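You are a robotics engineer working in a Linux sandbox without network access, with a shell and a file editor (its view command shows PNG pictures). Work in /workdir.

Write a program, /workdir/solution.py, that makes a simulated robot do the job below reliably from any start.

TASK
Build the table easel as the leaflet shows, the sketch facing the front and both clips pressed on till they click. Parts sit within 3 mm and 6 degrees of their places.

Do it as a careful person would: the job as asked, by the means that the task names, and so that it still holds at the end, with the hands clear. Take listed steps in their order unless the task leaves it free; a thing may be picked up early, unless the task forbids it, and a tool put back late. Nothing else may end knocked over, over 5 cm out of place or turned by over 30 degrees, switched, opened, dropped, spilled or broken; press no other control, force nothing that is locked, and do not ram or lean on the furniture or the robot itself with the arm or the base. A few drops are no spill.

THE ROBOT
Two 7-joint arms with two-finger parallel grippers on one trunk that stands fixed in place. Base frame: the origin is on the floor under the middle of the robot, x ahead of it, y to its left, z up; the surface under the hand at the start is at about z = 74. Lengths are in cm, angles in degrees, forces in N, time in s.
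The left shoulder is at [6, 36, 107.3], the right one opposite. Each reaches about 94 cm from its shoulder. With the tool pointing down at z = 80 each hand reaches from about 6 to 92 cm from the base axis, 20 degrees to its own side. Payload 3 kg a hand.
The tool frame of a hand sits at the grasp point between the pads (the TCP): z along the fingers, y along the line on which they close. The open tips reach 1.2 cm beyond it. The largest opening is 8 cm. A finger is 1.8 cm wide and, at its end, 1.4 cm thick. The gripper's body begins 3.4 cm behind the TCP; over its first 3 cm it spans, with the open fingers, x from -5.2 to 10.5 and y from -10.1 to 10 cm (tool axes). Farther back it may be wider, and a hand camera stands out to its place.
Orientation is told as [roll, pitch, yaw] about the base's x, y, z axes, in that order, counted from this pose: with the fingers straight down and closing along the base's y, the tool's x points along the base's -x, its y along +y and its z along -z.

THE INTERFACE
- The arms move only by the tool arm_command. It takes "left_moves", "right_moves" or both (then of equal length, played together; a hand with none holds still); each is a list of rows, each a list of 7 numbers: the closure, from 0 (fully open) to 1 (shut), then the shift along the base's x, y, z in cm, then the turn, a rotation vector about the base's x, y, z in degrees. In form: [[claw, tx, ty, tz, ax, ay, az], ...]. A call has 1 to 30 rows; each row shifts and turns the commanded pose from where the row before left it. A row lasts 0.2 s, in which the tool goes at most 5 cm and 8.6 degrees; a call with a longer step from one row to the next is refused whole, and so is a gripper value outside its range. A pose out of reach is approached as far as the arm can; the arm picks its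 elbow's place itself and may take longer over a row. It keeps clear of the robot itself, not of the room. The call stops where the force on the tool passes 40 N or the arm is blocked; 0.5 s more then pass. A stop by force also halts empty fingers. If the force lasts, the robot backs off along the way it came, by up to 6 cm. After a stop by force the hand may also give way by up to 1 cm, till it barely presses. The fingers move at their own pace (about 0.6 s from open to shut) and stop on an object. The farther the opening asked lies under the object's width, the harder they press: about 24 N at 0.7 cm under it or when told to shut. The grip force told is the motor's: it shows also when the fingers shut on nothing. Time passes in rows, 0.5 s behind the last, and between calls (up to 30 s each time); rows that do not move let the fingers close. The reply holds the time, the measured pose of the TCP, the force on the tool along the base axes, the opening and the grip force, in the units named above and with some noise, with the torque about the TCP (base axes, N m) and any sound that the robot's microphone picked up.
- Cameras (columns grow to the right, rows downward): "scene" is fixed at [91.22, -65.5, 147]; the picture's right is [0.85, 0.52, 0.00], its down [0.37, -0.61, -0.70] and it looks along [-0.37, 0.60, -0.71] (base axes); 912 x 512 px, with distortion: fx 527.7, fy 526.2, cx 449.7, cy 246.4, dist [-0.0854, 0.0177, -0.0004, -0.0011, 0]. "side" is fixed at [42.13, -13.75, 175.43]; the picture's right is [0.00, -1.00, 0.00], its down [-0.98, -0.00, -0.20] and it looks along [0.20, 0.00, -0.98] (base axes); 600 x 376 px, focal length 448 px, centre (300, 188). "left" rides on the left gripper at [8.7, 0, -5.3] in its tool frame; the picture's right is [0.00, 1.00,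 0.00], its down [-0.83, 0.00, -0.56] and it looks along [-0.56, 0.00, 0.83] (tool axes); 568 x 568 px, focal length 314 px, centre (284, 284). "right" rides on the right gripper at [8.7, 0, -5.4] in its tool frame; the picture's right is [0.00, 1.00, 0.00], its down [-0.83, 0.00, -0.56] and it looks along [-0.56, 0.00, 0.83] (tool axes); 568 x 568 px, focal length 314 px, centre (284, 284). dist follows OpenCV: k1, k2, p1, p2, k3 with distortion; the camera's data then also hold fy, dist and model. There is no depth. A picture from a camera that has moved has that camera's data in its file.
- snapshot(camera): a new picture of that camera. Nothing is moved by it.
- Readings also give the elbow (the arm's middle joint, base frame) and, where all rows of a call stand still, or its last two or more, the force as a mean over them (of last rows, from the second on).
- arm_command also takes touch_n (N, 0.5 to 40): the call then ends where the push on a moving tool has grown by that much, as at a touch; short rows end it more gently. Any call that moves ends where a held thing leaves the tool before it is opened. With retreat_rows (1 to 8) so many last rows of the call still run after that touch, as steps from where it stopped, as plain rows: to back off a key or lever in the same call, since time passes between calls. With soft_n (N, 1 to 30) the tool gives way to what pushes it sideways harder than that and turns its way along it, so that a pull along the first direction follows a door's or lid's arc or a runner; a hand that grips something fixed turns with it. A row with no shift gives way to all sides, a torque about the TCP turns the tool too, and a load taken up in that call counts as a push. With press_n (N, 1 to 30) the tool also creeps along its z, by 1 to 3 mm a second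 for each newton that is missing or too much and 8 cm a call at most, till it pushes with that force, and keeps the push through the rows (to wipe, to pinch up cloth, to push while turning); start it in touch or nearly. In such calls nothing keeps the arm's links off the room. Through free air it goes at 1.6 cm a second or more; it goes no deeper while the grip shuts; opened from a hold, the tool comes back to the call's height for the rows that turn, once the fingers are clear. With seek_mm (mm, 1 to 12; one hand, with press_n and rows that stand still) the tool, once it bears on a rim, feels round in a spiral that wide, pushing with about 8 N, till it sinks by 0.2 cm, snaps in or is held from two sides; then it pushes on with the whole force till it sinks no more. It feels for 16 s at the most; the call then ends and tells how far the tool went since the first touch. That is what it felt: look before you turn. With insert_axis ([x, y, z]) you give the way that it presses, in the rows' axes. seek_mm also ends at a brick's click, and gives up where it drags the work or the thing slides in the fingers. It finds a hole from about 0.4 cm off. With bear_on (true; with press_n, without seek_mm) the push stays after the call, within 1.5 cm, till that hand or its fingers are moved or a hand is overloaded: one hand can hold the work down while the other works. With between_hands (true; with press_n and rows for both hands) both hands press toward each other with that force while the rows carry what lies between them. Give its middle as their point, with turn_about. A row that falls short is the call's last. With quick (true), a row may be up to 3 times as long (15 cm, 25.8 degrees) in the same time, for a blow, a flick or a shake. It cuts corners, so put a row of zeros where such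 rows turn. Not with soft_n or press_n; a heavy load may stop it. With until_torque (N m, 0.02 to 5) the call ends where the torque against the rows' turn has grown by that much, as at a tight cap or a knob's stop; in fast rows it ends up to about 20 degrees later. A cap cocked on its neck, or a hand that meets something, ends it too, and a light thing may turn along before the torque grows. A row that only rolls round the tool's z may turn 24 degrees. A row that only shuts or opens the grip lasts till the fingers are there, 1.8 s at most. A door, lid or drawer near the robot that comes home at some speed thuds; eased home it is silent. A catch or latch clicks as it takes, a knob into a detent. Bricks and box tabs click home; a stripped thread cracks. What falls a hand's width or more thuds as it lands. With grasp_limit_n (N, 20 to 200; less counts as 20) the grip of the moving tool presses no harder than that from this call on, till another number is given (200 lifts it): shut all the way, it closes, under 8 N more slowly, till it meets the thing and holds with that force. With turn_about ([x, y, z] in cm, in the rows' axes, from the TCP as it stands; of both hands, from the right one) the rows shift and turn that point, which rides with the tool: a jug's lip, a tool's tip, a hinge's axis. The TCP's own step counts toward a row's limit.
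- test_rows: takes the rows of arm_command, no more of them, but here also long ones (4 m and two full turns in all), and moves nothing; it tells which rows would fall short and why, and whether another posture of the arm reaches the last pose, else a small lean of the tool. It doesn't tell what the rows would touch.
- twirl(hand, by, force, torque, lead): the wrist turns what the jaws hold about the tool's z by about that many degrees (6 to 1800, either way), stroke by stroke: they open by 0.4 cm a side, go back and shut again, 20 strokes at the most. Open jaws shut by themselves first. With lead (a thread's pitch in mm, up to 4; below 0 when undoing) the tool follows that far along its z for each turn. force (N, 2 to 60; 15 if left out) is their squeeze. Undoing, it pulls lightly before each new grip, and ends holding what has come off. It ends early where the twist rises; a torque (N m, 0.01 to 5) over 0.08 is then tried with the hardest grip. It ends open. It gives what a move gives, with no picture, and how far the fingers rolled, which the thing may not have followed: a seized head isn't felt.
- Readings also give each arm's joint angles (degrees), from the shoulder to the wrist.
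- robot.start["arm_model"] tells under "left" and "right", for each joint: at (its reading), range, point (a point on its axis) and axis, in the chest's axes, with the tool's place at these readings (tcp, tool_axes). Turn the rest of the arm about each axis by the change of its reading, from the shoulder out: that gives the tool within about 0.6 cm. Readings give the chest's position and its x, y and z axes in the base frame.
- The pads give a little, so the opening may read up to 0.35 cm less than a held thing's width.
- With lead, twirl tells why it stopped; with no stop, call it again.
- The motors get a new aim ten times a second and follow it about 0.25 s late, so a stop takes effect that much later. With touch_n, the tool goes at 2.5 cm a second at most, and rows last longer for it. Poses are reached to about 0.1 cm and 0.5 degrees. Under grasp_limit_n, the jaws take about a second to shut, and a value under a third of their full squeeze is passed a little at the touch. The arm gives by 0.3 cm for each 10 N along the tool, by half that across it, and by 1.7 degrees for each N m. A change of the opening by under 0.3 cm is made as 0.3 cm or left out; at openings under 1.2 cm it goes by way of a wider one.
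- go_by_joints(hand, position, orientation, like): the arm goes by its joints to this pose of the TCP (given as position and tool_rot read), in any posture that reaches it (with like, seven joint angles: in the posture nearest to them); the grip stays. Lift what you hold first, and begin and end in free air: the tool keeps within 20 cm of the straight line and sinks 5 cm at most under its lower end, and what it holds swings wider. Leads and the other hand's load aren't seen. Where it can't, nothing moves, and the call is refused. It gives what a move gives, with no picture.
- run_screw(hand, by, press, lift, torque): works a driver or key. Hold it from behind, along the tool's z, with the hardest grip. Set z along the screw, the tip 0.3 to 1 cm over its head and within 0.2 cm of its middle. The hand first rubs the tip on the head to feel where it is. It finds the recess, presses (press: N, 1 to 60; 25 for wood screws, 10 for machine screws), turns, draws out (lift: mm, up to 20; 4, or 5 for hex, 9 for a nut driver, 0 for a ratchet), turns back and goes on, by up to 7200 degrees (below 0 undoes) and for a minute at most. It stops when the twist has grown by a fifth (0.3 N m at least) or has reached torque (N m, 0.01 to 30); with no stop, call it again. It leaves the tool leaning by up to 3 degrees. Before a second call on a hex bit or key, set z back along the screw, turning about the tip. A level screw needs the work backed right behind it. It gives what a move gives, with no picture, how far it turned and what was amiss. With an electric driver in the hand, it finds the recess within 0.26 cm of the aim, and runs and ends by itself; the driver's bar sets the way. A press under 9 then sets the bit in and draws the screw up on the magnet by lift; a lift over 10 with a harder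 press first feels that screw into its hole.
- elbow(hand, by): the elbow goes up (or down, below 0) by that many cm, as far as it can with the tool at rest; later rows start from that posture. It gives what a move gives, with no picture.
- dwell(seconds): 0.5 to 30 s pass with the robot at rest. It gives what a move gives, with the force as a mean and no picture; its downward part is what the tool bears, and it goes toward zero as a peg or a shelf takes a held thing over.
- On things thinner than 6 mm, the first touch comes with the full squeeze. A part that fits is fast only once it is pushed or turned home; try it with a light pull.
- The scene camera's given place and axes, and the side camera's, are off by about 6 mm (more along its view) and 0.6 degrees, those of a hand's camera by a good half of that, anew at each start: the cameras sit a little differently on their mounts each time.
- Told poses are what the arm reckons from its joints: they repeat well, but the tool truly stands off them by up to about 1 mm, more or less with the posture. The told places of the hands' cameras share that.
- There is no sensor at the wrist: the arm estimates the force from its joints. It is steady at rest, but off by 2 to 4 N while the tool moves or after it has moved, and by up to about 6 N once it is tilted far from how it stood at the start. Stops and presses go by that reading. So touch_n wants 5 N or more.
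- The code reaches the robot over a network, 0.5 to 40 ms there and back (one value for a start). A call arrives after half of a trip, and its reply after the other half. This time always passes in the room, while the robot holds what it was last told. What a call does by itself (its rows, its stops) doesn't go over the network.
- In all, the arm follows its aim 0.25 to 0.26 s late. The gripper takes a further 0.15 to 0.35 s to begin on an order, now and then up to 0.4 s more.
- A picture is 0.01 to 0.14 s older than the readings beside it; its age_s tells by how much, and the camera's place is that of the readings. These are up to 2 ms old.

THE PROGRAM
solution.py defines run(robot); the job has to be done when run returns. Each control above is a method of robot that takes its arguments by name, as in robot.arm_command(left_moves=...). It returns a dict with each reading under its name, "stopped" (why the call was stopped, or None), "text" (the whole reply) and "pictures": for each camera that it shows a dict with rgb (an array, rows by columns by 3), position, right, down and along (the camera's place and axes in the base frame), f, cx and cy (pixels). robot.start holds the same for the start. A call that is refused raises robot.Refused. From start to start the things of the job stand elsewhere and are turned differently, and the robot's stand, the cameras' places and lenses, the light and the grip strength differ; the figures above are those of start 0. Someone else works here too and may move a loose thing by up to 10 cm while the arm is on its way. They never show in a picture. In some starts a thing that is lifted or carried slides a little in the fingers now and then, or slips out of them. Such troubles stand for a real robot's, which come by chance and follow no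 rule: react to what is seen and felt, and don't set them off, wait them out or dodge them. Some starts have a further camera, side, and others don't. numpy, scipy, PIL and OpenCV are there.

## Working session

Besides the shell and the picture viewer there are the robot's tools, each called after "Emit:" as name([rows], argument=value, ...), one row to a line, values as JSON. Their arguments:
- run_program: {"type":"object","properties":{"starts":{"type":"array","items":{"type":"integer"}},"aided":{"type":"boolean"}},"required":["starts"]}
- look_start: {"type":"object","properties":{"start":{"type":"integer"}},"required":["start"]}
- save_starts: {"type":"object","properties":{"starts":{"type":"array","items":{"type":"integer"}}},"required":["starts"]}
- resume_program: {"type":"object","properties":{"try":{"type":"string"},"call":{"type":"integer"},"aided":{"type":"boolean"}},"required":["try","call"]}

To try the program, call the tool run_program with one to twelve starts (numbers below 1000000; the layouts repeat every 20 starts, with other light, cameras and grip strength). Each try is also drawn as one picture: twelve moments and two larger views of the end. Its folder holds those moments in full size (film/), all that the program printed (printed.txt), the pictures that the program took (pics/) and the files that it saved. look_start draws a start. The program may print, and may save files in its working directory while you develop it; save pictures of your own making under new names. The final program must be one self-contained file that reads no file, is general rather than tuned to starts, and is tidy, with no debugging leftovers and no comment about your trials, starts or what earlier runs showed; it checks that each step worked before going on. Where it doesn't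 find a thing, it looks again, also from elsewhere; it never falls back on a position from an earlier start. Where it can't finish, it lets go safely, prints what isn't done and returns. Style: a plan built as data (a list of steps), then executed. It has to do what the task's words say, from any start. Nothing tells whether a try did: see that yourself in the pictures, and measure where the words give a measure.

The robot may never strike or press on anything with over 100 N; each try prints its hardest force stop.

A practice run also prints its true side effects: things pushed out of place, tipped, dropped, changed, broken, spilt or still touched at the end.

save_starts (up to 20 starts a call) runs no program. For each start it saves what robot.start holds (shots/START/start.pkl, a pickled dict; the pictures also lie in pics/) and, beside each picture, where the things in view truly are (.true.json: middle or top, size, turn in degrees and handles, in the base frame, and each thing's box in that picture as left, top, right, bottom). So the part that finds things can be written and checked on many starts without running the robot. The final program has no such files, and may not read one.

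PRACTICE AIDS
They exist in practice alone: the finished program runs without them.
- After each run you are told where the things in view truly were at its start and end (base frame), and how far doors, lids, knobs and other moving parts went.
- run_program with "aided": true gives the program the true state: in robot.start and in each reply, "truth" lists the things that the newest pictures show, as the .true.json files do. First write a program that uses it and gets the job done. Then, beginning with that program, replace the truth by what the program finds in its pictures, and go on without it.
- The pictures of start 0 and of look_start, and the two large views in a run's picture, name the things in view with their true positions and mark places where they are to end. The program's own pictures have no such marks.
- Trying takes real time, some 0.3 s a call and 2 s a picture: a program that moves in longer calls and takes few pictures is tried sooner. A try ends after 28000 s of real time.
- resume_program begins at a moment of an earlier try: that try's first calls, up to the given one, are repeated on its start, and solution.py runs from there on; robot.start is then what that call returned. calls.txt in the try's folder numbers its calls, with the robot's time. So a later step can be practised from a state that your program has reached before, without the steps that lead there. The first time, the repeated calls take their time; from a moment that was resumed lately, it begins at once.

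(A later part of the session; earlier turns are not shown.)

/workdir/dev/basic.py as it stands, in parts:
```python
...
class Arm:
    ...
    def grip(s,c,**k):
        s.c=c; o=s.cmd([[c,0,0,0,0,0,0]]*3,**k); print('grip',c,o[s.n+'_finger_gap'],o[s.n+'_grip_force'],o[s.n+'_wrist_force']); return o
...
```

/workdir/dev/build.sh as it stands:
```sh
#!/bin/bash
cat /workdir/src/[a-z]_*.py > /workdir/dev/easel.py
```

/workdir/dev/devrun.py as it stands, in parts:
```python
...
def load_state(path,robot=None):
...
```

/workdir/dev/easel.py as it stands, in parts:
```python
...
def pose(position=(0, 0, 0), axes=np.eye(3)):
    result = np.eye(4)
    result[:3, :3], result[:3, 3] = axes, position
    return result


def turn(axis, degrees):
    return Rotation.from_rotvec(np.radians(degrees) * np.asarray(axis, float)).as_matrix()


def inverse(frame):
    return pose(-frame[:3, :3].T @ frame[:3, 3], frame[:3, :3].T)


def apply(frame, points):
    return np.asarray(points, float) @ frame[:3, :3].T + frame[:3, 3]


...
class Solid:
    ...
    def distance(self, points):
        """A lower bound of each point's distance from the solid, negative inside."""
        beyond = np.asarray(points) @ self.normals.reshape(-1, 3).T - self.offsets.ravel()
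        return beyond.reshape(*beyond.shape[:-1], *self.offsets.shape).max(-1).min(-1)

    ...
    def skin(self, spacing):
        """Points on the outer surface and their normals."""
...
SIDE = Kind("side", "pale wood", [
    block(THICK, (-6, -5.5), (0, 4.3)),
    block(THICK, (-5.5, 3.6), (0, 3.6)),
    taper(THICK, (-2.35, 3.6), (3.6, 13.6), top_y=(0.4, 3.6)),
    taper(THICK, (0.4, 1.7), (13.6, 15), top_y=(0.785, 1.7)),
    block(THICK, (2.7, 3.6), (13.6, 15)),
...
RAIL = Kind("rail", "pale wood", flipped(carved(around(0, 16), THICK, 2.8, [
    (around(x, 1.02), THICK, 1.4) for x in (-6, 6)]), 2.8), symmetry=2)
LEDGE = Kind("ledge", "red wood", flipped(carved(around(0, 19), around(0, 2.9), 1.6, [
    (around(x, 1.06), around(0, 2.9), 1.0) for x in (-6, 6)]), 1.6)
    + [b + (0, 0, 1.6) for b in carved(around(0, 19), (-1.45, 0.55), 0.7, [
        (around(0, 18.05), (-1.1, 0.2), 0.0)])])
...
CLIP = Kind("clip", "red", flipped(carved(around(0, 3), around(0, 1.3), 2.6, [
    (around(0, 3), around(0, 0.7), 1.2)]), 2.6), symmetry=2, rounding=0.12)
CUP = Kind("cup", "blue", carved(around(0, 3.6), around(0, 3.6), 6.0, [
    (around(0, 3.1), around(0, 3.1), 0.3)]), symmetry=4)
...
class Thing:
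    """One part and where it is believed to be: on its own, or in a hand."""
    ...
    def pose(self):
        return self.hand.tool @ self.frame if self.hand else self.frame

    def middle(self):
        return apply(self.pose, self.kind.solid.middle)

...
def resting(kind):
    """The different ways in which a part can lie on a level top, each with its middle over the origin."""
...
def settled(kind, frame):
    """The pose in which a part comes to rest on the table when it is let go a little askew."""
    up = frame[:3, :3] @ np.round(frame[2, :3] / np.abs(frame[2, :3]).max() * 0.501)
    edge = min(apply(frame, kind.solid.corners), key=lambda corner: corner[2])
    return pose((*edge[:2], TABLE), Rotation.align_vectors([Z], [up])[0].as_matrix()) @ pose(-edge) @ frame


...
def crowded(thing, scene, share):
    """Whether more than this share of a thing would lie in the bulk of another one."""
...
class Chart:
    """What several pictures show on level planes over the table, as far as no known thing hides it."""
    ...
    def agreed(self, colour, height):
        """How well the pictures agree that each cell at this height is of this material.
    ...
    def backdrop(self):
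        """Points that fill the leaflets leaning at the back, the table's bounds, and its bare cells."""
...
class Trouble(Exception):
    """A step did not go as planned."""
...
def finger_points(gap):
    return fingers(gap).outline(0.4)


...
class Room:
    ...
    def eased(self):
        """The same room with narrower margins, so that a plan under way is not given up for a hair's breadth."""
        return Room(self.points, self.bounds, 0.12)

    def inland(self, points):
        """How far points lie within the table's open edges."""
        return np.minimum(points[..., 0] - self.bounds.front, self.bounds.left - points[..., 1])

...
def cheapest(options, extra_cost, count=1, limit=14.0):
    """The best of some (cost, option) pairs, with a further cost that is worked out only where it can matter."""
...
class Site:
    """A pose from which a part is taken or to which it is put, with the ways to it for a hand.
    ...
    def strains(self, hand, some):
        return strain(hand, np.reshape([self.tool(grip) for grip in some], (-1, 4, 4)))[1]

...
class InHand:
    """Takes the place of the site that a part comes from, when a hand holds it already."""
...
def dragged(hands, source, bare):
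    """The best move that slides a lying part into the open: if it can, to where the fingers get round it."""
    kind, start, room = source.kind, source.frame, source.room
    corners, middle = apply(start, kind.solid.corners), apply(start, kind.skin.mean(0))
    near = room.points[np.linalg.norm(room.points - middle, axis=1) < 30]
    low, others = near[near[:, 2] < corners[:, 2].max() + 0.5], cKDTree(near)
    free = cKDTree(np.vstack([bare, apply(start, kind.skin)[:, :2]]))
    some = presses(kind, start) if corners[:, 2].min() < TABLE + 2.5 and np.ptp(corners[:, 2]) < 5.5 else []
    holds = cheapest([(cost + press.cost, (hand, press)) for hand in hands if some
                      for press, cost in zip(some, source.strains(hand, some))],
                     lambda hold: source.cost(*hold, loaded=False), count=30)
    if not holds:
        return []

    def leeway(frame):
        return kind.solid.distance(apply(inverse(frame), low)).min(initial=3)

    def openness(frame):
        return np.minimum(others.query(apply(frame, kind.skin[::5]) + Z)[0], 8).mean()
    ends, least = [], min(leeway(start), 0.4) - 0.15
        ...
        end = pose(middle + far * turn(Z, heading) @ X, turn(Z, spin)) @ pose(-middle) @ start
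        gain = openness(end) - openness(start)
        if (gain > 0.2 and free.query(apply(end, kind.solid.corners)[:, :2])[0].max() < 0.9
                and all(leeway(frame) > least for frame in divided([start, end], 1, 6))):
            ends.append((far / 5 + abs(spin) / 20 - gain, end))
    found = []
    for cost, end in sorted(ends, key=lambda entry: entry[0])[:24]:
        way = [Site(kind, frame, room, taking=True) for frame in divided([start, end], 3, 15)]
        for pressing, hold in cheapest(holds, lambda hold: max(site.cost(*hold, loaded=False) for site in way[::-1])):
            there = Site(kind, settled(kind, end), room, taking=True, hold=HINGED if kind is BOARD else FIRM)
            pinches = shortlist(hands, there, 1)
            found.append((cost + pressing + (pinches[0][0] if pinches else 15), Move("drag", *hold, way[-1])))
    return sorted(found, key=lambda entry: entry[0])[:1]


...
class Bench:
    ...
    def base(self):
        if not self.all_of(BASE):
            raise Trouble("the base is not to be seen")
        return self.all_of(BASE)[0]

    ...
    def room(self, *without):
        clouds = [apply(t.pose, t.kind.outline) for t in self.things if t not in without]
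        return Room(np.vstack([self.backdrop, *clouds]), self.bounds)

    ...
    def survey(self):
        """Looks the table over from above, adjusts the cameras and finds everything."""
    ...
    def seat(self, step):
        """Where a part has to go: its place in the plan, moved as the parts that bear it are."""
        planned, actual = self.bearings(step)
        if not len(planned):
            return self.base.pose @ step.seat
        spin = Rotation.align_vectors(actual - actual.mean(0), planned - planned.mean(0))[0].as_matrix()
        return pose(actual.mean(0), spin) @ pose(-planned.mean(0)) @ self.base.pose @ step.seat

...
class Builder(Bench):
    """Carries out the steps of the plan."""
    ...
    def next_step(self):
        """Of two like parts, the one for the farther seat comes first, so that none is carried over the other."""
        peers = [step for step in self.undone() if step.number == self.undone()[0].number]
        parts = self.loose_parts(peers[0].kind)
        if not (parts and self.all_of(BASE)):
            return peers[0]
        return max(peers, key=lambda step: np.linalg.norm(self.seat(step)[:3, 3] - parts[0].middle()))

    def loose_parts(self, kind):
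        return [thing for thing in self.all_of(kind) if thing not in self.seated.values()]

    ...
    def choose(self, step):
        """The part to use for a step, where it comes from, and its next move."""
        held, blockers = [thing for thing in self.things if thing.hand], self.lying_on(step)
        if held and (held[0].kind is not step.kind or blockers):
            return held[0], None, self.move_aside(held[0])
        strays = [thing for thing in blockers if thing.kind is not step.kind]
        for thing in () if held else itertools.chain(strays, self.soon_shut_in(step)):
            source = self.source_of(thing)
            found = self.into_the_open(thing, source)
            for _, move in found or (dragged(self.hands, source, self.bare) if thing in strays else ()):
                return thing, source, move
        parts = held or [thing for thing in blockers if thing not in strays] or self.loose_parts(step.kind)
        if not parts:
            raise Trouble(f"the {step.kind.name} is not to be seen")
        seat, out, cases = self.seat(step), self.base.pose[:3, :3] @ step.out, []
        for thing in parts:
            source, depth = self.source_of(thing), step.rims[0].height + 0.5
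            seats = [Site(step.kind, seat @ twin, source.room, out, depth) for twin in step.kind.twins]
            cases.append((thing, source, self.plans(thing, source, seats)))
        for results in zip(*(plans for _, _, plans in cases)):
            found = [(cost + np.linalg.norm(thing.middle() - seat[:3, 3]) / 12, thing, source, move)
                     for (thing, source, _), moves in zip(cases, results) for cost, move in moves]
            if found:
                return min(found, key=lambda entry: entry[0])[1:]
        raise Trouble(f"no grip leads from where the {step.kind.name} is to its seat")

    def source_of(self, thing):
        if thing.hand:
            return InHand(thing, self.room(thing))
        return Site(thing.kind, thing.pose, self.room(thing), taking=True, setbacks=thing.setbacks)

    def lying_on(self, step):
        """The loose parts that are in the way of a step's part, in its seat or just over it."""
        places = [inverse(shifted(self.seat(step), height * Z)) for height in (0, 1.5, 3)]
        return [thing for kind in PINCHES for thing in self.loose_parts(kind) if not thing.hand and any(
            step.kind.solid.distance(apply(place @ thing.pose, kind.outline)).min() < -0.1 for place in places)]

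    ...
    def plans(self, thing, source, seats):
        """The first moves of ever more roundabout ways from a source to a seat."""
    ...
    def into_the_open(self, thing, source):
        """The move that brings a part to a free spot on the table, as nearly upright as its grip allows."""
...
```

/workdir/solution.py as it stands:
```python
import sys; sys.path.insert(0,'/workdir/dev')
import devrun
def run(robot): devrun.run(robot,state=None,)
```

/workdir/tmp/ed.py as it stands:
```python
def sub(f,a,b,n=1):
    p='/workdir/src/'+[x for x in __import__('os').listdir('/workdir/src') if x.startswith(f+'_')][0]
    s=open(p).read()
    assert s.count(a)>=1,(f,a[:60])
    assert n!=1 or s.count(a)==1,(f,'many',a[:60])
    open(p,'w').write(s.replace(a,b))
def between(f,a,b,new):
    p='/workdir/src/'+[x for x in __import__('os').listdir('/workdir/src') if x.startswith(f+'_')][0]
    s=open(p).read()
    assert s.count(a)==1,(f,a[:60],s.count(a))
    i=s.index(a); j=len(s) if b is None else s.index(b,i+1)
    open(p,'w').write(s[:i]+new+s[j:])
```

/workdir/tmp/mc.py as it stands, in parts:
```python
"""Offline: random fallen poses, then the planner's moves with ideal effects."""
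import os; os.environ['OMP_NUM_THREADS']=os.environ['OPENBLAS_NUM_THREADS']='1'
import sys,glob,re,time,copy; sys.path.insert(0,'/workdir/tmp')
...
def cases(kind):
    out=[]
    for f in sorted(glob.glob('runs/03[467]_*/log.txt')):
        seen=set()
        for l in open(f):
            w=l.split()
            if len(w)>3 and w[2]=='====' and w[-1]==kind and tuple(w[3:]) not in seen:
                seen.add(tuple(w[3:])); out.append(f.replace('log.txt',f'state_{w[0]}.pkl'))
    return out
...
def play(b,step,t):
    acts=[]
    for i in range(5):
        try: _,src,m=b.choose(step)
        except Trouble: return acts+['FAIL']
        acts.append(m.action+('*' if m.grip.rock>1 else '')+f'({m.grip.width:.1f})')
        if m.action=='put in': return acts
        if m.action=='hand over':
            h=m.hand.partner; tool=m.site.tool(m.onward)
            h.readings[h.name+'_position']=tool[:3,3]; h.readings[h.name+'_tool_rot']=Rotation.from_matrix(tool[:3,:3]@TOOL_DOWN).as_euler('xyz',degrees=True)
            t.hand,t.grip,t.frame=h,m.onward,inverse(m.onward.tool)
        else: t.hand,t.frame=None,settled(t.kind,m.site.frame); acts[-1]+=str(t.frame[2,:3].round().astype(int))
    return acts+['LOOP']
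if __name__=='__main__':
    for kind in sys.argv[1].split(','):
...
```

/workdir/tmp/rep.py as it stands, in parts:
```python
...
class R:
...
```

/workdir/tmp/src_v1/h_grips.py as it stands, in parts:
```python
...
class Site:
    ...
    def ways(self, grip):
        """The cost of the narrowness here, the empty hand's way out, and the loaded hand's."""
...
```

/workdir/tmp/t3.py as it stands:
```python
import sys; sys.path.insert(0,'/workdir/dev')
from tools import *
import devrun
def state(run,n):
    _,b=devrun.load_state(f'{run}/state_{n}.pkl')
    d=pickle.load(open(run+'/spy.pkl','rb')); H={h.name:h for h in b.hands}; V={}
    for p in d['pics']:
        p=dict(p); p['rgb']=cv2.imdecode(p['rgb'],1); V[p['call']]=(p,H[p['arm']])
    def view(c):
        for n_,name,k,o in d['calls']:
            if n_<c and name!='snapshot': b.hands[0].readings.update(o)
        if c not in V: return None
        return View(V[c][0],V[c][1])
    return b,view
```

```bash
cd /workdir; cat dev/spy.py; cat > tmp/q20.py <<'E'
import sys; sys.path.insert(0,'/workdir/tmp')
from rep import *
r=R(sys.argv[1],24); b=easel.Builder(r)
bd=easel.Chart.backdrop
def f(self):
    out=bd(self); print(out[1],len(out[0]),len(self.views))
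    d=pickle.load(open('tmp/charts/'+sys.argv[1]+'.pkl','rb'))
    T,P=self.agreed('table',74),self.agreed('paper',74); print(np.abs(T-d['T']).mean(),np.abs(P-d['P']).mean())
    cv2.imwrite('tmp/a.png',np.hstack([np.uint8(255*np.dstack([p,t,p]))[::-1,::-1] for t,p in ((T,P),(d['T'],d['P']))]))
    return out
easel.Chart.backdrop=f
b.survey()
E
python3 tmp/q20.py 051_start167
```

```text
"""Development only: wraps the robot, logs calls and keeps pictures."""
import pickle, numpy as np, time, cv2
class Spy:
    def __init__(s,robot,quiet=False):
        s._r=robot; s.start=robot.start; s.Refused=robot.Refused; s.log=[]; s.n=0; s.last=dict(robot.start); s.tag=''; s.quiet=quiet; s.calls=[]
    def __getattr__(s,name):
        f=getattr(s._r,name)
        def g(**k):
            s.n+=1
            o=f(**k)
            if name=='snapshot':
                p=dict(o['pictures'][k['camera']]); p['rgb']=cv2.imencode('.png',np.asarray(p['rgb']))[1]
                a=k['camera']; p.update(arm=a,tag=f'{s.n} {s.tag}',truth=o.get('truth'),gap=s.last.get(a+'_finger_gap'),call=s.n); s.log.append(p)
            else:
                s.last.update(o)
            s.calls.append((s.n,name,k,{a:b for a,b in o.items() if a!='pictures'}))
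            return o
        return g
    def save(s):
        pickle.dump(dict(start={k:v for k,v in s.start.items() if k!='pictures'},start_pics={h:{k:v for k,v in s.start['pictures'][h].items() if k!='rgb'} for h in s.start['pictures']},pics=s.log,calls=s.calls),open('spy.pkl','wb'))
MEM 1 snapshot 146 157 1s
Bounds(front=np.float64(23.99999999999998), left=np.float64(42.00000000000159), wall=np.float64(93.99999999999973)) 4730 10
0.030337490032481287 0.05677098829715555
```

View /workdir/tmp/a.png

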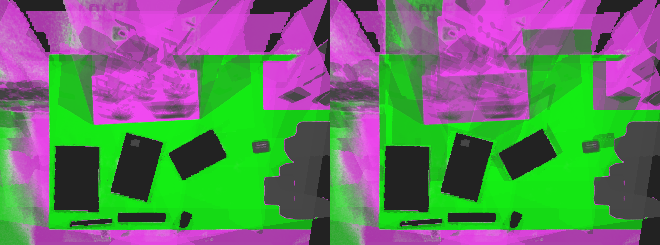

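```bash
cd /workdir; cat src/f_arm.py
```

```text
# ---------------------------------------------------------------------------- arms

WIDEST = 8.0
EASY_POSTURE = np.array([10.0, 10.0, 0.0, 115.0, 0.0, 55.0, -45.0])


class Trouble(Exception):
    """A step did not go as planned."""


class Mislaid(Trouble):
    """Things on the table don't stand as they were believed to."""


def reading_pose(reading, name):
    axes = Rotation.from_euler("xyz", reading[name + "_tool_rot"], degrees=True).as_matrix()
    return pose(reading[name + "_position"], axes @ TOOL_DOWN)


def between(a, b, part):
    """The pose that lies this part of the way from a to b."""
    spin = Rotation.from_matrix(b[:3, :3] @ a[:3, :3].T).as_rotvec()
    return pose(a[:3, 3] + part * (b[:3, 3] - a[:3, 3]), Rotation.from_rotvec(part * spin).as_matrix() @ a[:3, :3])


def divided(path, cm, degrees):
    """The path after its first pose, in steps no longer than these."""
    steps = []
    for a, b in zip(path, path[1:]):
        far, angle = difference(a, b)
        count = int(max(far / cm, angle / degrees)) + 1
        steps += [between(a, b, (i + 1) / count) for i in range(count)]
    return steps


class Chain:
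    """The joints of one arm. Works on many postures at once."""

    def __init__(self, model, chest):
        self.at = np.array(model["at"])
        self.low, self.high = np.array(model["range"]).T
        self.points = apply(chest, model["point"])
        self.axes = unit(np.array(model["axis"]) @ chest[:3, :3].T)
        self.tool = chest @ pose(model["tcp"], Rotation.from_matrix(np.transpose(model["tool_axes"])).as_matrix())

    def forward(self, postures):
        """Tool poses, and a point and the axis of every joint."""
        angles = np.radians(postures - self.at)
        frame = np.tile(np.eye(4), (len(angles), 1, 1))
        points, axes = [], []
        for angle, point, axis in zip(angles.T, self.points, self.axes):
            points.append(frame[:, :3, :3] @ point + frame[:, :3, 3])
            axes.append(frame[:, :3, :3] @ axis)
            joint = np.tile(np.eye(4), (len(angles), 1, 1))
            joint[:, :3, :3] = Rotation.from_rotvec(angle[:, None] * axis).as_matrix()
            joint[:, :3, 3] = point - joint[:, :3, :3] @ point
            frame = frame @ joint
        return frame @ self.tool, np.stack(points, 1), np.stack(axes, 1)

    def solve(self, targets, seeds=None, margin=7.0):
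        """Postures with the elbow up for these tool poses, and which of them are reached."""
        targets = np.asarray(targets)
        low, high = self.low + margin, self.high - margin
        low[3] = 38.0
        postures = self.guess(targets) if seeds is None else np.array(seeds, float)
        for step in range(40):
            postures = np.clip(postures, low, high)
            tools, points, axes = self.forward(postures)
            spin = Rotation.from_matrix(targets[:, :3, :3] @ tools[:, :3, :3].transpose(0, 2, 1)).as_rotvec()
            miss = np.c_[targets[:, :3, 3] - tools[:, :3, 3], 25 * spin]
            size = np.linalg.norm(miss, axis=1)
            if size.max() < 0.02 and step > 3:
                break
            slopes = np.concatenate([np.cross(axes, tools[:, None, :3, 3] - points), 25 * axes], axis=2)
            drift = np.radians(EASY_POSTURE - postures) * (0, 0, 0.2, 0, 0, 0, 0) * (step < 25)
            wanted = miss * np.minimum(1, 15 / (size + 1e-9))[:, None] - np.einsum("nj,njk->nk", drift, slopes)
            normal = slopes.transpose(0, 2, 1) @ slopes + 3 * np.eye(6)
            postures = postures + np.degrees(drift + (slopes @ np.linalg.solve(normal, wanted[:, :, None]))[:, :, 0])
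        return np.clip(postures, low, high), size < 0.15

    def guess(self, targets):
        """The easy posture, swung toward each target and with the hand rolled to suit it."""
        postures = np.tile(EASY_POSTURE, (len(targets), 1))
        way = targets[:, :3, 3] - 20 * targets[:, :3, 2] - self.points[0]
        postures[:, 0] = np.degrees(np.arctan2(way[:, 1], way[:, 0])) * np.sign(self.axes[0, 2])
        tools, _, axes = self.forward(postures)
        spin = Rotation.from_matrix(targets[:, :3, :3] @ tools[:, :3, :3].transpose(0, 2, 1)).as_quat()
        roll = 2 * np.degrees(np.arctan2((spin[:, :3] * axes[:, 6]).sum(1), spin[:, 3]))
        postures[:, 6] += (roll + 180) % 360 - 180
        return postures


class Hand:
    """One arm with its gripper and camera."""

    def __init__(self, robot, name, readings):
        self.robot, self.name, self.readings = robot, name, readings
        chest = pose(readings["chest position"], np.transpose(readings["chest axes"]))
        self.chain = Chain(readings["arm_model"][name], chest)
        self.outward = np.sign(self.chain.points[0, 1])
        picture = robot.snapshot(camera=name)["pictures"][name]
        self.told_mount = inverse(self.tool) @ camera_pose(picture)
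        self.mount = self.told_mount.copy()
        self.closure = max(0.0, 1 - self.gap / WIDEST)
        self.aim = self.tool
        self.partner = self.table_shade = None
        self.clicked = False

    @property
    def tool(self):
        return reading_pose(self.readings, self.name)

    @property
    def gap(self):
        return self.readings[self.name + "_finger_gap"]

    @property
    def posture(self):
        return np.array(self.readings[self.name + "_joint angles"])

    @property
    def force(self):
        return np.array(self.readings[self.name + "_wrist_force"])

    def call(self, control, **arguments):
        try:
            reply = getattr(self.robot, control)(**arguments)
        except self.robot.Refused as refusal:
            raise Trouble(f"the robot refused a call: {refusal}") from refusal
        self.readings.update(reply)
        self.clicked |= any(sound in str(reply.get("heard")) for sound in ("snap", "click"))
        if "heard" in reply:  # dev
            note("heard", reply["heard"])
        return reply

    def rows(self, path):
        rows = []
        for a, b in zip([self.aim] + path, path):
            spin = Rotation.from_matrix(b[:3, :3] @ a[:3, :3].T).as_rotvec(degrees=True)
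            rows.append([float(v) for v in (self.closure, *(b[:3, 3] - a[:3, 3]), *spin)])
        return rows

    def can_follow(self, path):
        """Asks the robot whether its joints and its other arm allow this path."""
        rows = self.rows(path[::-(len(path) // 30 + 1)][::-1])
        return "fall short" not in self.call("test_rows", **{self.name + "_moves": rows})["text"]

    def move(self, *waypoints, pace=4.5, settle=0, **options):
        """Goes through these tool poses; tells whether a touch, if one was to be felt for, ended the move."""
        rows = self.rows(divided([self.aim, *waypoints], pace, 8.0) + [waypoints[-1]] * settle)
        for first in range(0, len(rows), 30):
            reply = self.call("arm_command", **{self.name + "_moves": rows[first:first + 30]}, **options)
            if reply["stopped"]:
                break
        far, angle = difference(waypoints[-1], self.tool)
        self.aim = between(waypoints[-1], self.tool, 1 if reply["stopped"] or far > 0.4 or angle > 1.5 else 0.25)
        if reply["stopped"] and ("touch_n" not in options or "left the tool" in reply["stopped"]):
            raise Trouble(reply["stopped"])
        return bool(reply["stopped"])

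    def creep(self, goal, touch_n=7):
        """A short, slow move that also makes up for what the arm has fallen short so far."""
        self.aim = between(self.aim, self.tool, 0.3)
        return self.move(goal, pace=0.15, settle=1, touch_n=touch_n)

    def stay(self, rows=1, **options):
        still = [float(self.closure)] + [0.0] * 6
        reply = self.call("arm_command", **{self.name + "_moves": [still] * rows}, **options)
        if options or reply["stopped"]:
            self.aim = self.tool
        return reply

    def open_to(self, gap):
        self.closure = float(np.clip(1 - gap / WIDEST, 0, 1))
        return self.stay()

    def look(self):
        return View(self.robot.snapshot(camera=self.name)["pictures"][self.name], self)

    def tool_for_camera(self, position, pitch, yaw):
        """The tool pose with the camera at this place; at pitch 34 it looks straight down."""
        axes = turn(Z, yaw) @ turn(Y, pitch) @ TOOL_DOWN
        return pose(np.asarray(position, float) - axes @ self.mount[:3, 3], axes)
```

```bash
cd /workdir; tail -8 tmp/mc.py; cat > tmp/mc2.py <<'E'
"""Offline: random fallen poses (also propped up), then the planner's moves with ideal effects."""
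import os; os.environ['OMP_NUM_THREADS']=os.environ['OPENBLAS_NUM_THREADS']='1'
import sys,glob,re,time,copy; sys.path.insert(0,'/workdir/tmp')
from t3 import *
from scipy.optimize import linprog
def cases(kind):
    out=[]
    for f in sorted(glob.glob('runs/04[789]_*/log.txt')+glob.glob('runs/050_*/log.txt')):
        seen=set()
        if 'TROUBLE' in open(f).read() or 'start82' in f: continue
        for l in open(f):
            w=l.split()
            if len(w)>3 and w[2]=='====' and w[-1]==kind and tuple(w[3:]) not in seen:
                seen.add(tuple(w[3:])); out.append(f.replace('log.txt',f'state_{w[0]}.pkl'))
    return out
def heights(b,t,xy):
    H=np.full(len(xy),TABLE)
    for o in b.things:
        if o is not t:
            p=apply(o.pose,o.kind.outline); tree=cKDTree(p[:,:2])
            for i,n in enumerate(tree.query_ball_point(xy,0.36)):
                if n: H[i]=max(H[i],p[n,2].max())
    return H
def drop(b,t,fr,most=27):
    for _ in range(4):
        p=apply(fr,t.kind.outline); c=apply(fr,t.kind.skin.mean(0)); d=p-c; H=heights(b,t,p[:,:2])
        if H.max()>TABLE+4.3: return None
        r=linprog([1,0,0],A_ub=-np.c_[np.ones(len(d)),d[:,0],d[:,1]],b_ub=d[:,2]-H,bounds=[(None,None),(-.25,.25),(-.25,.25)])
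        z,a,bb=r.x
        fr=pose((c[0],c[1],z),Rotation.from_rotvec([bb,-a,0]).as_matrix())@pose(-c)@fr
        if abs(a)+abs(bb)<0.01: break
    else: return None
    return fr if np.abs(fr[2,:3]).max()>np.cos(np.radians(most)) else None
def make(kind,seed):
    rng=np.random.default_rng(seed); C=cases(kind); f=C[rng.integers(len(C))]
    b=devrun.load_state(f)[1]; step=b.next_step(); parts=b.loose_parts(step.kind)
    for o in parts[1:]: o.ignore=True
    t=parts[0]; room=b.room(t); ways=resting(t.kind); way=ways[rng.integers(len(ways))]
    if way[2,2]>0.5 and rng.random()<0.7: way=ways[1]
    b.bare=np.vstack([b.bare,apply(t.pose,t.kind.skin)[:,:2]]) if t.pose[2,3]<74.2 else b.bare
    for i in range(3000):
        p=t.middle()+rng.uniform(0,1)*(b.seat(step)[:3,3]-t.middle())+rng.normal(size=3)*(6+i/150)
        fr=pose((*p[:2],TABLE),turn(Z,rng.uniform(0,360)))@way
        q=apply(fr,t.kind.solid.corners)
        if room.inland(p)<2 or cKDTree(b.backdrop[:,:2]).query(q[:,:2])[0].min()<1.5 or q[:,1].min()<-42: continue
        fr=drop(b,t,fr)
        if fr is not None and not crowded(Thing(t.kind,fr),[o for o in b.things if o is not t],0.02): break
    else: return None
    t.frame=fr; t.hand=None
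    own=b.loose_parts; b.loose_parts=lambda k:[x for x in own(k) if not hasattr(x,'ignore') or k is not t.kind]
    for h in b.hands:
        tool=pose((36,56*h.outward,113),TOOL_DOWN); h.readings[h.name+'_position']=tool[:3,3]; h.readings[h.name+'_tool_rot']=[0,0,0]
    return f,b,step,t
def play(b,step,t0):
    acts=[]
    for i in range(7):
        try: t,src,m=b.choose(step)
        except Trouble: return acts+['FAIL']
        acts.append(('' if t is t0 else t.kind.name+':')+m.action+('*' if m.grip.rock>1 else '')+('~' if src and src.room.grace else '')+f'({m.grip.width:.1f})')
        if m.action=='put in': return acts
        if m.action=='hoist': return acts
        if m.action=='hand over':
            h=m.hand.partner; tool=m.site.tool(m.onward)
            h.readings[h.name+'_position']=tool[:3,3]; h.readings[h.name+'_tool_rot']=Rotation.from_matrix(tool[:3,:3]@TOOL_DOWN).as_euler('xyz',degrees=True)
            t.hand,t.grip,t.frame=h,m.onward,inverse(m.onward.tool)
        else: t.hand,t.frame=None,settled(t.kind,m.site.frame)
    return acts+['LOOP']
if __name__=='__main__':
    for kind in sys.argv[1].split(','):
        for seed in (range(int(sys.argv[2]),int(sys.argv[3])) if len(sys.argv)>3 else map(int,sys.argv[2].split(','))):
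            c=make(kind,seed)
            if c:
                f,b,step,t=c; t0=time.time(); q=apply(t.pose,t.kind.solid.corners)[:,2]-TABLE
                print(kind,seed,f[5:-4],t.middle().round(1),'tilt',round(np.degrees(np.arccos(min(1,np.abs(t.pose[2,:3]).max())))),'z',q.min().round(1),q.max().round(1),*play(b,step,t),round(time.time()-t0),flush=True)
E
(timeout 560 python3 tmp/mc2.py side 0 30 > tmp/o1.txt 2>&1 & timeout 560 python3 tmp/mc2.py rail 0 30 > tmp/o2.txt 2>&1; wait); cat tmp/o1.txt tmp/o2.txt
```

```text
    return acts+['LOOP']
if __name__=='__main__':
    for kind in sys.argv[1].split(','):
        for seed in (range(int(sys.argv[2]),int(sys.argv[3])) if len(sys.argv)>3 else map(int,sys.argv[2].split(','))):
            c=make(kind,seed)
            if c:
                f,b,step,t=c; t0=time.time(); head=f'{kind} {seed} {f[5:16]} {t.middle()[:2].round()} {t.pose[2,:3].round().astype(int)}'
                print(head,*play(b,step,t),round(time.time()-t0),flush=True)
side 0 050_start164/state_24 [47.2 26.7 78.1] tilt 11 z 1.9 5.9 hand over(4.6) put in(0.9) 11
side 1 048_start97/state_59 [61.  17.2 77.3] tilt 7 z 2.0 4.9 hand over(3.6) put in(0.9) 6
side 2 050_start163/state_85 [73.3 15.2 76.4] tilt 2 z 1.9 3.2 hand over(3.6) put in(0.9) 7
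side 3 050_start163/state_24 [54.1 18.6 76.1] tilt 7 z 0.5 3.4 cup:set down(3.6) hand over(3.6) put in(0.9) 25
side 4 050_start154/state_63 [51.5 15.1 77.4] tilt 8 z 1.8 5.0 hand over(3.6) put in(0.9) 8
side 5 050_start153/state_63 [52.5  2.2 77.6] tilt 11 z 2.1 5.5 hand over(3.6) put in(0.9) 6
side 6 048_start97/state_20 [51.8 12.  76.6] tilt 15 z 0.0 5.6 hand over(3.6) put in(0.9) 9
side 7 050_start166/state_63 [58.2 26.9 77.1] tilt 8 z 1.7 4.8 hand over(3.6) put in(0.9) 7
side 8 050_start154/state_63 [71.5 26.4 74.4] tilt 0 z -0.0 0.9 hand over(4.6) put in(0.9) 5
side 9 048_start97/state_20 [57.5 18.1 77.6] tilt 10 z 1.8 5.3 hand over(3.6) put in(0.9) 9
side 10 050_start158/state_62 [61.6 24.6 77.5] tilt 9 z 1.8 5.2 hand over(4.6) put in(0.9) 5
side 11 047_start88/state_59 [76.3 19.7 75.8] tilt 11 z 0.0 3.9 hand over(3.6) put in(0.9) 8
side 12 050_start152/state_63 [59.9 17.6 77.6] tilt 8 z 2.1 5.0 hand over(3.6) put in(0.9) 8
side 13 050_start166/state_24 [43.2 12.4 76.7] tilt 2 z 2.0 3.6 hand over(3.6) put in(0.9) 13
side 14 047_start88/state_59 [66.7 24.2 77.5] tilt 10 z 1.8 5.2 hand over(4.6) put in(0.9) 8
side 15 050_start166/state_63 [53.4 31.4 77.6] tilt 10 z 1.8 5.4 hand over(4.6) put in(0.9) 5
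side 16 049_start98/state_24 [54.4 16.  77.3] tilt 6 z 2.0 4.8 hand over(3.6) put in(0.9) 12
side 17 050_start158/state_24 [48.5 25.1 76.6] tilt 6 z 1.8 3.9 hand over(3.6) put in(0.9) 14
side 18 050_start164/state_64 [52.6 20.8 77. ] tilt 10 z 1.9 5.2 hand over(3.6) put in(0.9) 12
side 19 050_start152/state_24 [63.7 11.4 76.3] tilt 11 z 0.0 3.7 hand over(3.6) put in(0.9) 12
side 20 050_start164/state_64 [55.1 22.6 77.2] tilt 8 z 1.9 4.6 hand over(3.6) put in(0.9) 9
side 21 048_start105/state_59 [36.2 16.6 76.7] tilt 3 z 1.9 3.5 hand over(3.6) put in(0.9) 6
side 22 050_start158/state_62 [58.4 19.4 78. ] tilt 1 z 3.3 4.6 hand over(3.6) put in(0.9) 9
side 23 047_start84/state_59 [54.5 20.4 77.2] tilt 9 z 1.9 4.9 hand over(3.6) put in(0.9) 12
side 24 048_start94/state_20 [45.5  5.  76.6] tilt 15 z 0.0 5.6 hand over(3.6) put in(0.9) 12
side 25 049_start101/state_63 [48.3 12.6 76.9] tilt 16 z 0.0 4.2 hand over(3.6) put in(0.9) 7
side 26 050_start164/state_24 [48.2 24.9 77.9] tilt 12 z 1.9 5.9 hand over(4.6) put in(0.9) 11
side 27 047_start84/state_20 [41.2 18.4 77.1] tilt 14 z 1.3 5.8 hand over(3.6) put in(0.9) 13
side 28 050_start153/state_63 [46.4  0.4 77.2] tilt 14 z 0.8 4.8 hand over(3.6) put in(0.9) 6
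side 29 050_start166/state_63 [55.2 27.2 77.2] tilt 9 z 1.8 5.0 hand over(3.6) put in(0.9) 7
rail 0 050_start164/state_103 [31.9 28.9 74.5] tilt 0 z -0.0 0.9 hand over(2.8) put in(0.9) 12
rail 1 048_start97/state_171 [57.5 14.2 76.4] tilt 6 z 1.8 3.0 hand over(2.8) put in(0.9) 7
rail 2 050_start163/state_200 [50.5 16.8 74.4] tilt 0 z -0.0 0.9 hand over(2.8) put in(0.9) 7
rail 3 050_start163/state_123 [56.7  0.3 76.2] tilt 13 z 0.0 4.4 hand over(2.8) hand over(0.9) put in(0.9) 14
rail 4 050_start154/state_163 [56.4 11.5 77.4] tilt 1 z 1.8 4.9 hand over(0.9) put in(0.9) 9
rail 5 050_start153/state_165 [33.2 19.9 75.4] tilt 0 z 0.0 2.8 hand over(0.9) put in(0.9) 7
rail 6 048_start97/state_97 [43.4 16.5 77. ] tilt 25 z 0.0 6.0 hand over(2.8) put in(0.9) 10
rail 7 050_start166/state_154 [43.  21.6 75.8] tilt 18 z 0.0 3.7 hand over(2.8) put in(0.9) 10
rail 8 050_start154/state_163 [47.1 10.2 77. ] tilt 17 z 0.0 5.9 put in(0.9) 2
rail 9 048_start97/state_97 [48.  22.5 78.1] tilt 6 z 1.8 6.3 hand over(0.9) put in(0.9) 9
rail 10 050_start158/state_161 [41.4 19.2 75.4] tilt 0 z 0.0 2.8 hand over(0.9) put in(0.9) 8
rail 11 047_start88/state_152 [59.  13.  75.6] tilt 18 z 0.0 3.2 hand over(2.8) put in(0.9) 15
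rail 12 050_start152/state_159 [56.6 18.1 77.4] tilt 3 z 1.9 5.0 put in(0.9) 4
rail 13 050_start166/state_101 [43.3 33.4 77.8] tilt 4 z 1.8 5.8 hand over(0.9) put in(0.9) 11
rail 14 047_start88/state_152 [51.6 30.2 76.3] tilt 6 z 0.0 4.6 hand over(0.9) put in(0.9) 8
rail 15 050_start166/state_154 [45.4  5.7 75.4] tilt 0 z 0.0 2.8 drag(0.0) hand over(0.9) put in(0.9) 37
rail 16 049_start98/state_100 [49.  16.7 76.7] tilt 6 z 1.4 3.9 hand over(2.8) put in(0.9) 8
rail 17 050_start158/state_100 [54.  11.6 77.4] tilt 2 z 1.7 5.0 hand over(0.9) put in(0.9) 10
rail 18 050_start164/state_159 [33.  21.4 74.4] tilt 0 z -0.0 0.9 hand over(2.8) put in(0.9) 9
rail 19 050_start152/state_101 [68.3 17.  75.6] tilt 8 z 0.0 3.2 hand over(2.8) put in(0.9) 7
rail 20 050_start164/state_159 [42.5 28.4 76.2] tilt 13 z 0.0 4.4 hand over(2.8) put in(0.9) 9
rail 21 048_start105/state_153 [28.3 27.4 76.4] tilt 7 z 0.0 4.9 hand over(0.9) put in(0.9) 8
rail 22 050_start158/state_161 [38.1 14.  74.4] tilt 0 z 0.0 0.9 hand over(2.8) put in(0.9) 9
rail 23 047_start84/state_153 [41.7 17.7 77.5] tilt 0 z 2.1 4.9 hand over(0.9) put in(0.9) 11
rail 24 048_start94/state_101 [34.2 23.6 75.7] tilt 9 z 0.0 3.3 hand over(2.8) put in(0.9) 9
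rail 25 049_start101/state_154 [34.4 22.5 74.4] tilt 0 z 0.0 0.9 hand over(2.8) put in(0.9) 9
rail 26 050_start164/state_103 [46.3 28.8 76.9] tilt 4 z 1.9 3.9 hand over(2.8) put in(0.9) 8
rail 27 047_start84/state_98 [41.9 32.9 78.2] tilt 6 z 1.9 6.5 hand over(0.9) put in(0.9) 12
rail 28 050_start153/state_165 [40.6 -4.7 76.6] tilt 17 z 0.0 5.3 hand over(0.9) put in(0.9) 9
rail 29 050_start166/state_154 [42.6 14.1 75.6] tilt 9 z 0.0 3.3 hand over(2.8) put in(0.9) 10
```

```bash
cd /workdir; cat > tmp/edit20.py <<'E'
from ed import *
between('j','''        seat, out, cases = self.seat(step), self.base.pose[:3, :3] @ step.out, []''','''    def lying_on(self, step):''','''        for found in itertools.chain(self.toward_seat(step, parts), self.making_room(parts),
                                     self.toward_seat(step, parts, eased=True)):
            return found
        raise Trouble(f"no grip leads from where the {step.kind.name} is to its seat")

    def toward_seat(self, step, parts, eased=False):
        """The moves by which one of these parts can get nearer to a step's seat, the most direct first."""
        seat, out, cases = self.seat(step), self.base.pose[:3, :3] @ step.out, []
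        for thing in parts:
            source, depth = self.source_of(thing, eased), step.rims[0].height + 0.5
            seats = [Site(step.kind, seat @ twin, source.room, out, depth) for twin in step.kind.twins]
            cases.append((thing, source, self.plans(thing, source, seats)))
        for results in zip(*(plans for _, _, plans in cases)):
            found = [(cost + np.linalg.norm(thing.middle() - seat[:3, 3]) / 12, thing, source, move)
                     for (thing, source, _), moves in zip(cases, results) for cost, move in moves]
            if found:
                yield min(found, key=lambda entry: entry[0])[1:]

    def making_room(self, parts):
        """The moves that take away a small loose part by which one of these is hemmed in."""
        for part, kind in itertools.product(parts, (LEDGE, RAIL, CUP, CLIP)):
            for thing in () if part.hand else self.loose_parts(kind):
                gap = part.kind.solid.distance(apply(inverse(part.pose) @ thing.pose, kind.outline)).min()
                if thing is not part and gap < 3:
                    source = self.source_of(thing)
                    yield from ((thing, source, move) for _, move in self.into_the_open(thing, source))

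    def source_of(self, thing, eased=False):
        room = self.room(thing).eased() if eased else self.room(thing)
        if thing.hand:
            return InHand(thing, room)
        return Site(thing.kind, thing.pose, room, taking=True, setbacks=thing.setbacks)

''')
E
cd tmp && python3 edit20.py; cd ..; dev/build.sh; cat > tmp/q19.py <<'E'
import sys,time; sys.path.insert(0,'/workdir/tmp')
from mc2 import *
for only in (0,1):
    b,view=state('runs/051_start155',117)
    t=b.loose_parts(SIDE)[0]; t.frame=pickle.load(open('tmp/f155.pkl','rb')); t0=time.time()
    if only: b.making_room=lambda p:()
    print(play(b,b.next_step(),t),time.time()-t0)
E
python3 tmp/q19.py
```

```text
['ledge:set down(2.9)', 'drag(0.0)', 'hand over(3.6)', 'put in(0.9)'] 19.733424425125122
['FAIL'] 3.58294415473938
```

```bash
cd /workdir; cat > tmp/edit21.py <<'E'
from ed import *
sub('j','''        for found in itertools.chain(self.toward_seat(step, parts), self.making_room(parts),
                                     self.toward_seat(step, parts, eased=True)):
''','''        for found in itertools.chain(self.toward_seat(step, parts), self.making_room(parts)):
''')
sub('j','def toward_seat(self, step, parts, eased=False):','def toward_seat(self, step, parts):')
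sub('j','self.source_of(thing, eased), step','self.source_of(thing), step')
sub('j','''    def source_of(self, thing, eased=False):
        room = self.room(thing).eased() if eased else self.room(thing)
        if thing.hand:
            return InHand(thing, room)
        return Site(thing.kind, thing.pose, room, taking=True, setbacks=thing.setbacks)
''','''    def source_of(self, thing):
        if thing.hand:
            return InHand(thing, self.room(thing))
        return Site(thing.kind, thing.pose, self.room(thing), taking=True, setbacks=thing.setbacks)
''')
sub('h','''    holds = cheapest([(cost + press.cost, (hand, press)) for hand in hands if some
                      for press, cost in zip(some, source.strains(hand, some))],
                     lambda hold: source.cost(*hold, loaded=False), count=30)
''','''
    def narrowness(site, hold):
        """The fingertips must not come down on anything else, also if the part gives way under them."""
        tips = apply(site.tool(hold[1]), finger_points(1.2)) - 1.2 * Z
        return site.cost(*hold, loaded=False) if others.query(tips)[0].min() > 0.3 else np.inf
    holds = cheapest([(cost + press.cost, (hand, press)) for hand in hands if some
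                      for press, cost in zip(some, source.strains(hand, some))],
                     functools.partial(narrowness, source), count=30)
''')
sub('h','cheapest(holds, lambda hold: max(site.cost(*hold, loaded=False) for site in way[::-1]))','cheapest(holds, lambda hold: max(narrowness(site, hold) for site in way[::-1]))')
E
cd tmp && python3 edit21.py; cd ..; dev/build.sh; sed -i 's/for only in (0,1)/for only in (0,)/' tmp/q19.py; python3 tmp/q19.py; cat dev/stub.sh; dev/stub.sh runs/051_start155/state_117.pkl "until='low rail'"; cat solution.py; sed -n 115,119p runs/051_start155/calls.txt | cut -c1-150
```

```text
['ledge:set down(2.9)', 'drag(0.0)', 'hand over(3.6)', 'put in(0.9)'] 19.979410886764526
#!/bin/bash
# usage: stub.sh [state file] [more arguments]
/workdir/dev/build.sh
if [ -z "$1" ]; then S=None; else S="'/workdir/$1'"; fi
echo "import sys; sys.path.insert(0,'/workdir/dev')
import devrun
def run(robot): devrun.run(robot,state=$S,$2)" > /workdir/solution.py
import sys; sys.path.insert(0,'/workdir/dev')
import devrun
def run(robot): devrun.run(robot,state='/workdir/runs/051_start155/state_117.pkl',until='low rail')
115 190.0 s arm_command
116 190.0 s snapshot
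117 190.1 s snapshot
118 201.4 s test_rows
119 207.9 s arm_command
```

Emit:
resume_program(try="051_start155", call=117, aided=true)

```text
start 155: the program ran to its end; ended at 1142 s after 622 calls; force stops 0; side effects: none; picture: runs/052_start155/film.png
truly, at the start (base frame, cm): easel base middle [61.8, 3.3, 75.0], turned 96.0 degrees; easel side middle [69.0, 30.2, 82.1], turned -90.0 degrees; easel side middle [69.0, 22.2, 82.1], turned -90.0 degrees; cross rail middle [44.8, 27.1, 75.4], turned 54.0 degrees; cross rail middle [45.6, 7.6, 75.4], turned 61.0 degrees; pencil ledge middle [48.9, -19.7, 75.1], turned -167.0 degrees; drawing board middle [71.6, -29.2, 82.2], turned -85.0 degrees; stump cup middle [79.0, -14.8, 77.0], turned 41.0 degrees; board clip middle [64.1, -25.7, 77.9], turned -85.0 degrees; board clip middle [64.8, -33.7, 77.9], turned -85.0 degrees; board holder middle [67.6, -29.5, 76.0], turned -85.0 degrees; slotted rack middle [64.0, 26.2, 74.9], turned -90.0 degrees; brown mailer left inner wall middle [54.6, -51.6, 74.1], turned to 0.0 degrees (shut 90.0, open 0.0); eraser pack middle [72.0, -47.0, 74.9], turned -83.0 degrees; brown mailer left wall top middle [54.6, -54.5, 74.1], turned to 0.0 degrees (shut 90.0, open 0.0); brown mailer left outer wall middle [54.6, -57.5, 74.1], turned to -0.0 degrees (shut 90.0, open 0.0)
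truly, at the end (base frame, cm): easel base middle [61.8, 3.3, 75.0], turned 96.0 degrees; easel side middle [62.7, -5.1, 82.3], turned 96.0 degrees; easel side middle [58.5, -18.9, 74.4], turned 48.0 degrees; cross rail middle [44.8, 27.1, 75.4], turned 54.0 degrees; cross rail middle [45.6, 7.6, 75.4], turned 61.0 degrees; pencil ledge middle [50.0, -44.3, 75.1], turned -135.0 degrees; drawing board middle [71.6, -29.2, 82.2], turned -85.0 degrees; stump cup middle [79.0, -14.8, 77.0], turned 41.0 degrees; board clip middle [64.1, -25.7, 77.9], turned -85.0 degrees; board clip middle [64.8, -33.7, 77.9], turned -85.0 degrees; slotted rack middle [64.0, 26.2, 74.9], turned -90.0 degrees
truly, parts that move: brown mailer left inner wall turns from 90 (shut) to 0 (open) degrees: 0 at the start, 0 to 0 on the way, -0 at the end; brown mailer left wall top turns from 90 (shut) to 0 (open) degrees: 0 at the start, 0 to 0 on the way, -0 at the end; brown mailer left outer wall turns from 90 (shut) to 0 (open) degrees: -0 at the start, -0 to -0 on the way, 0 at the end; brown mailer left front ear turns from 90 (shut) to 0 (open) degrees: -0 at the start, -0 to -0 on the way, -0 at the end; brown mailer front wall turns from 90 (shut) to 0 (open) degrees: 0 at the start, 0 to 0 on the way, 0 at the end; brown mailer left back ear turns from 90 (shut) to 0 (open) degrees: 0 at the start, 0 to 0 on the way, -0 at the end
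Not done: right side, low rail, top rail, ledge, board, left clip, right clip, cup.
```

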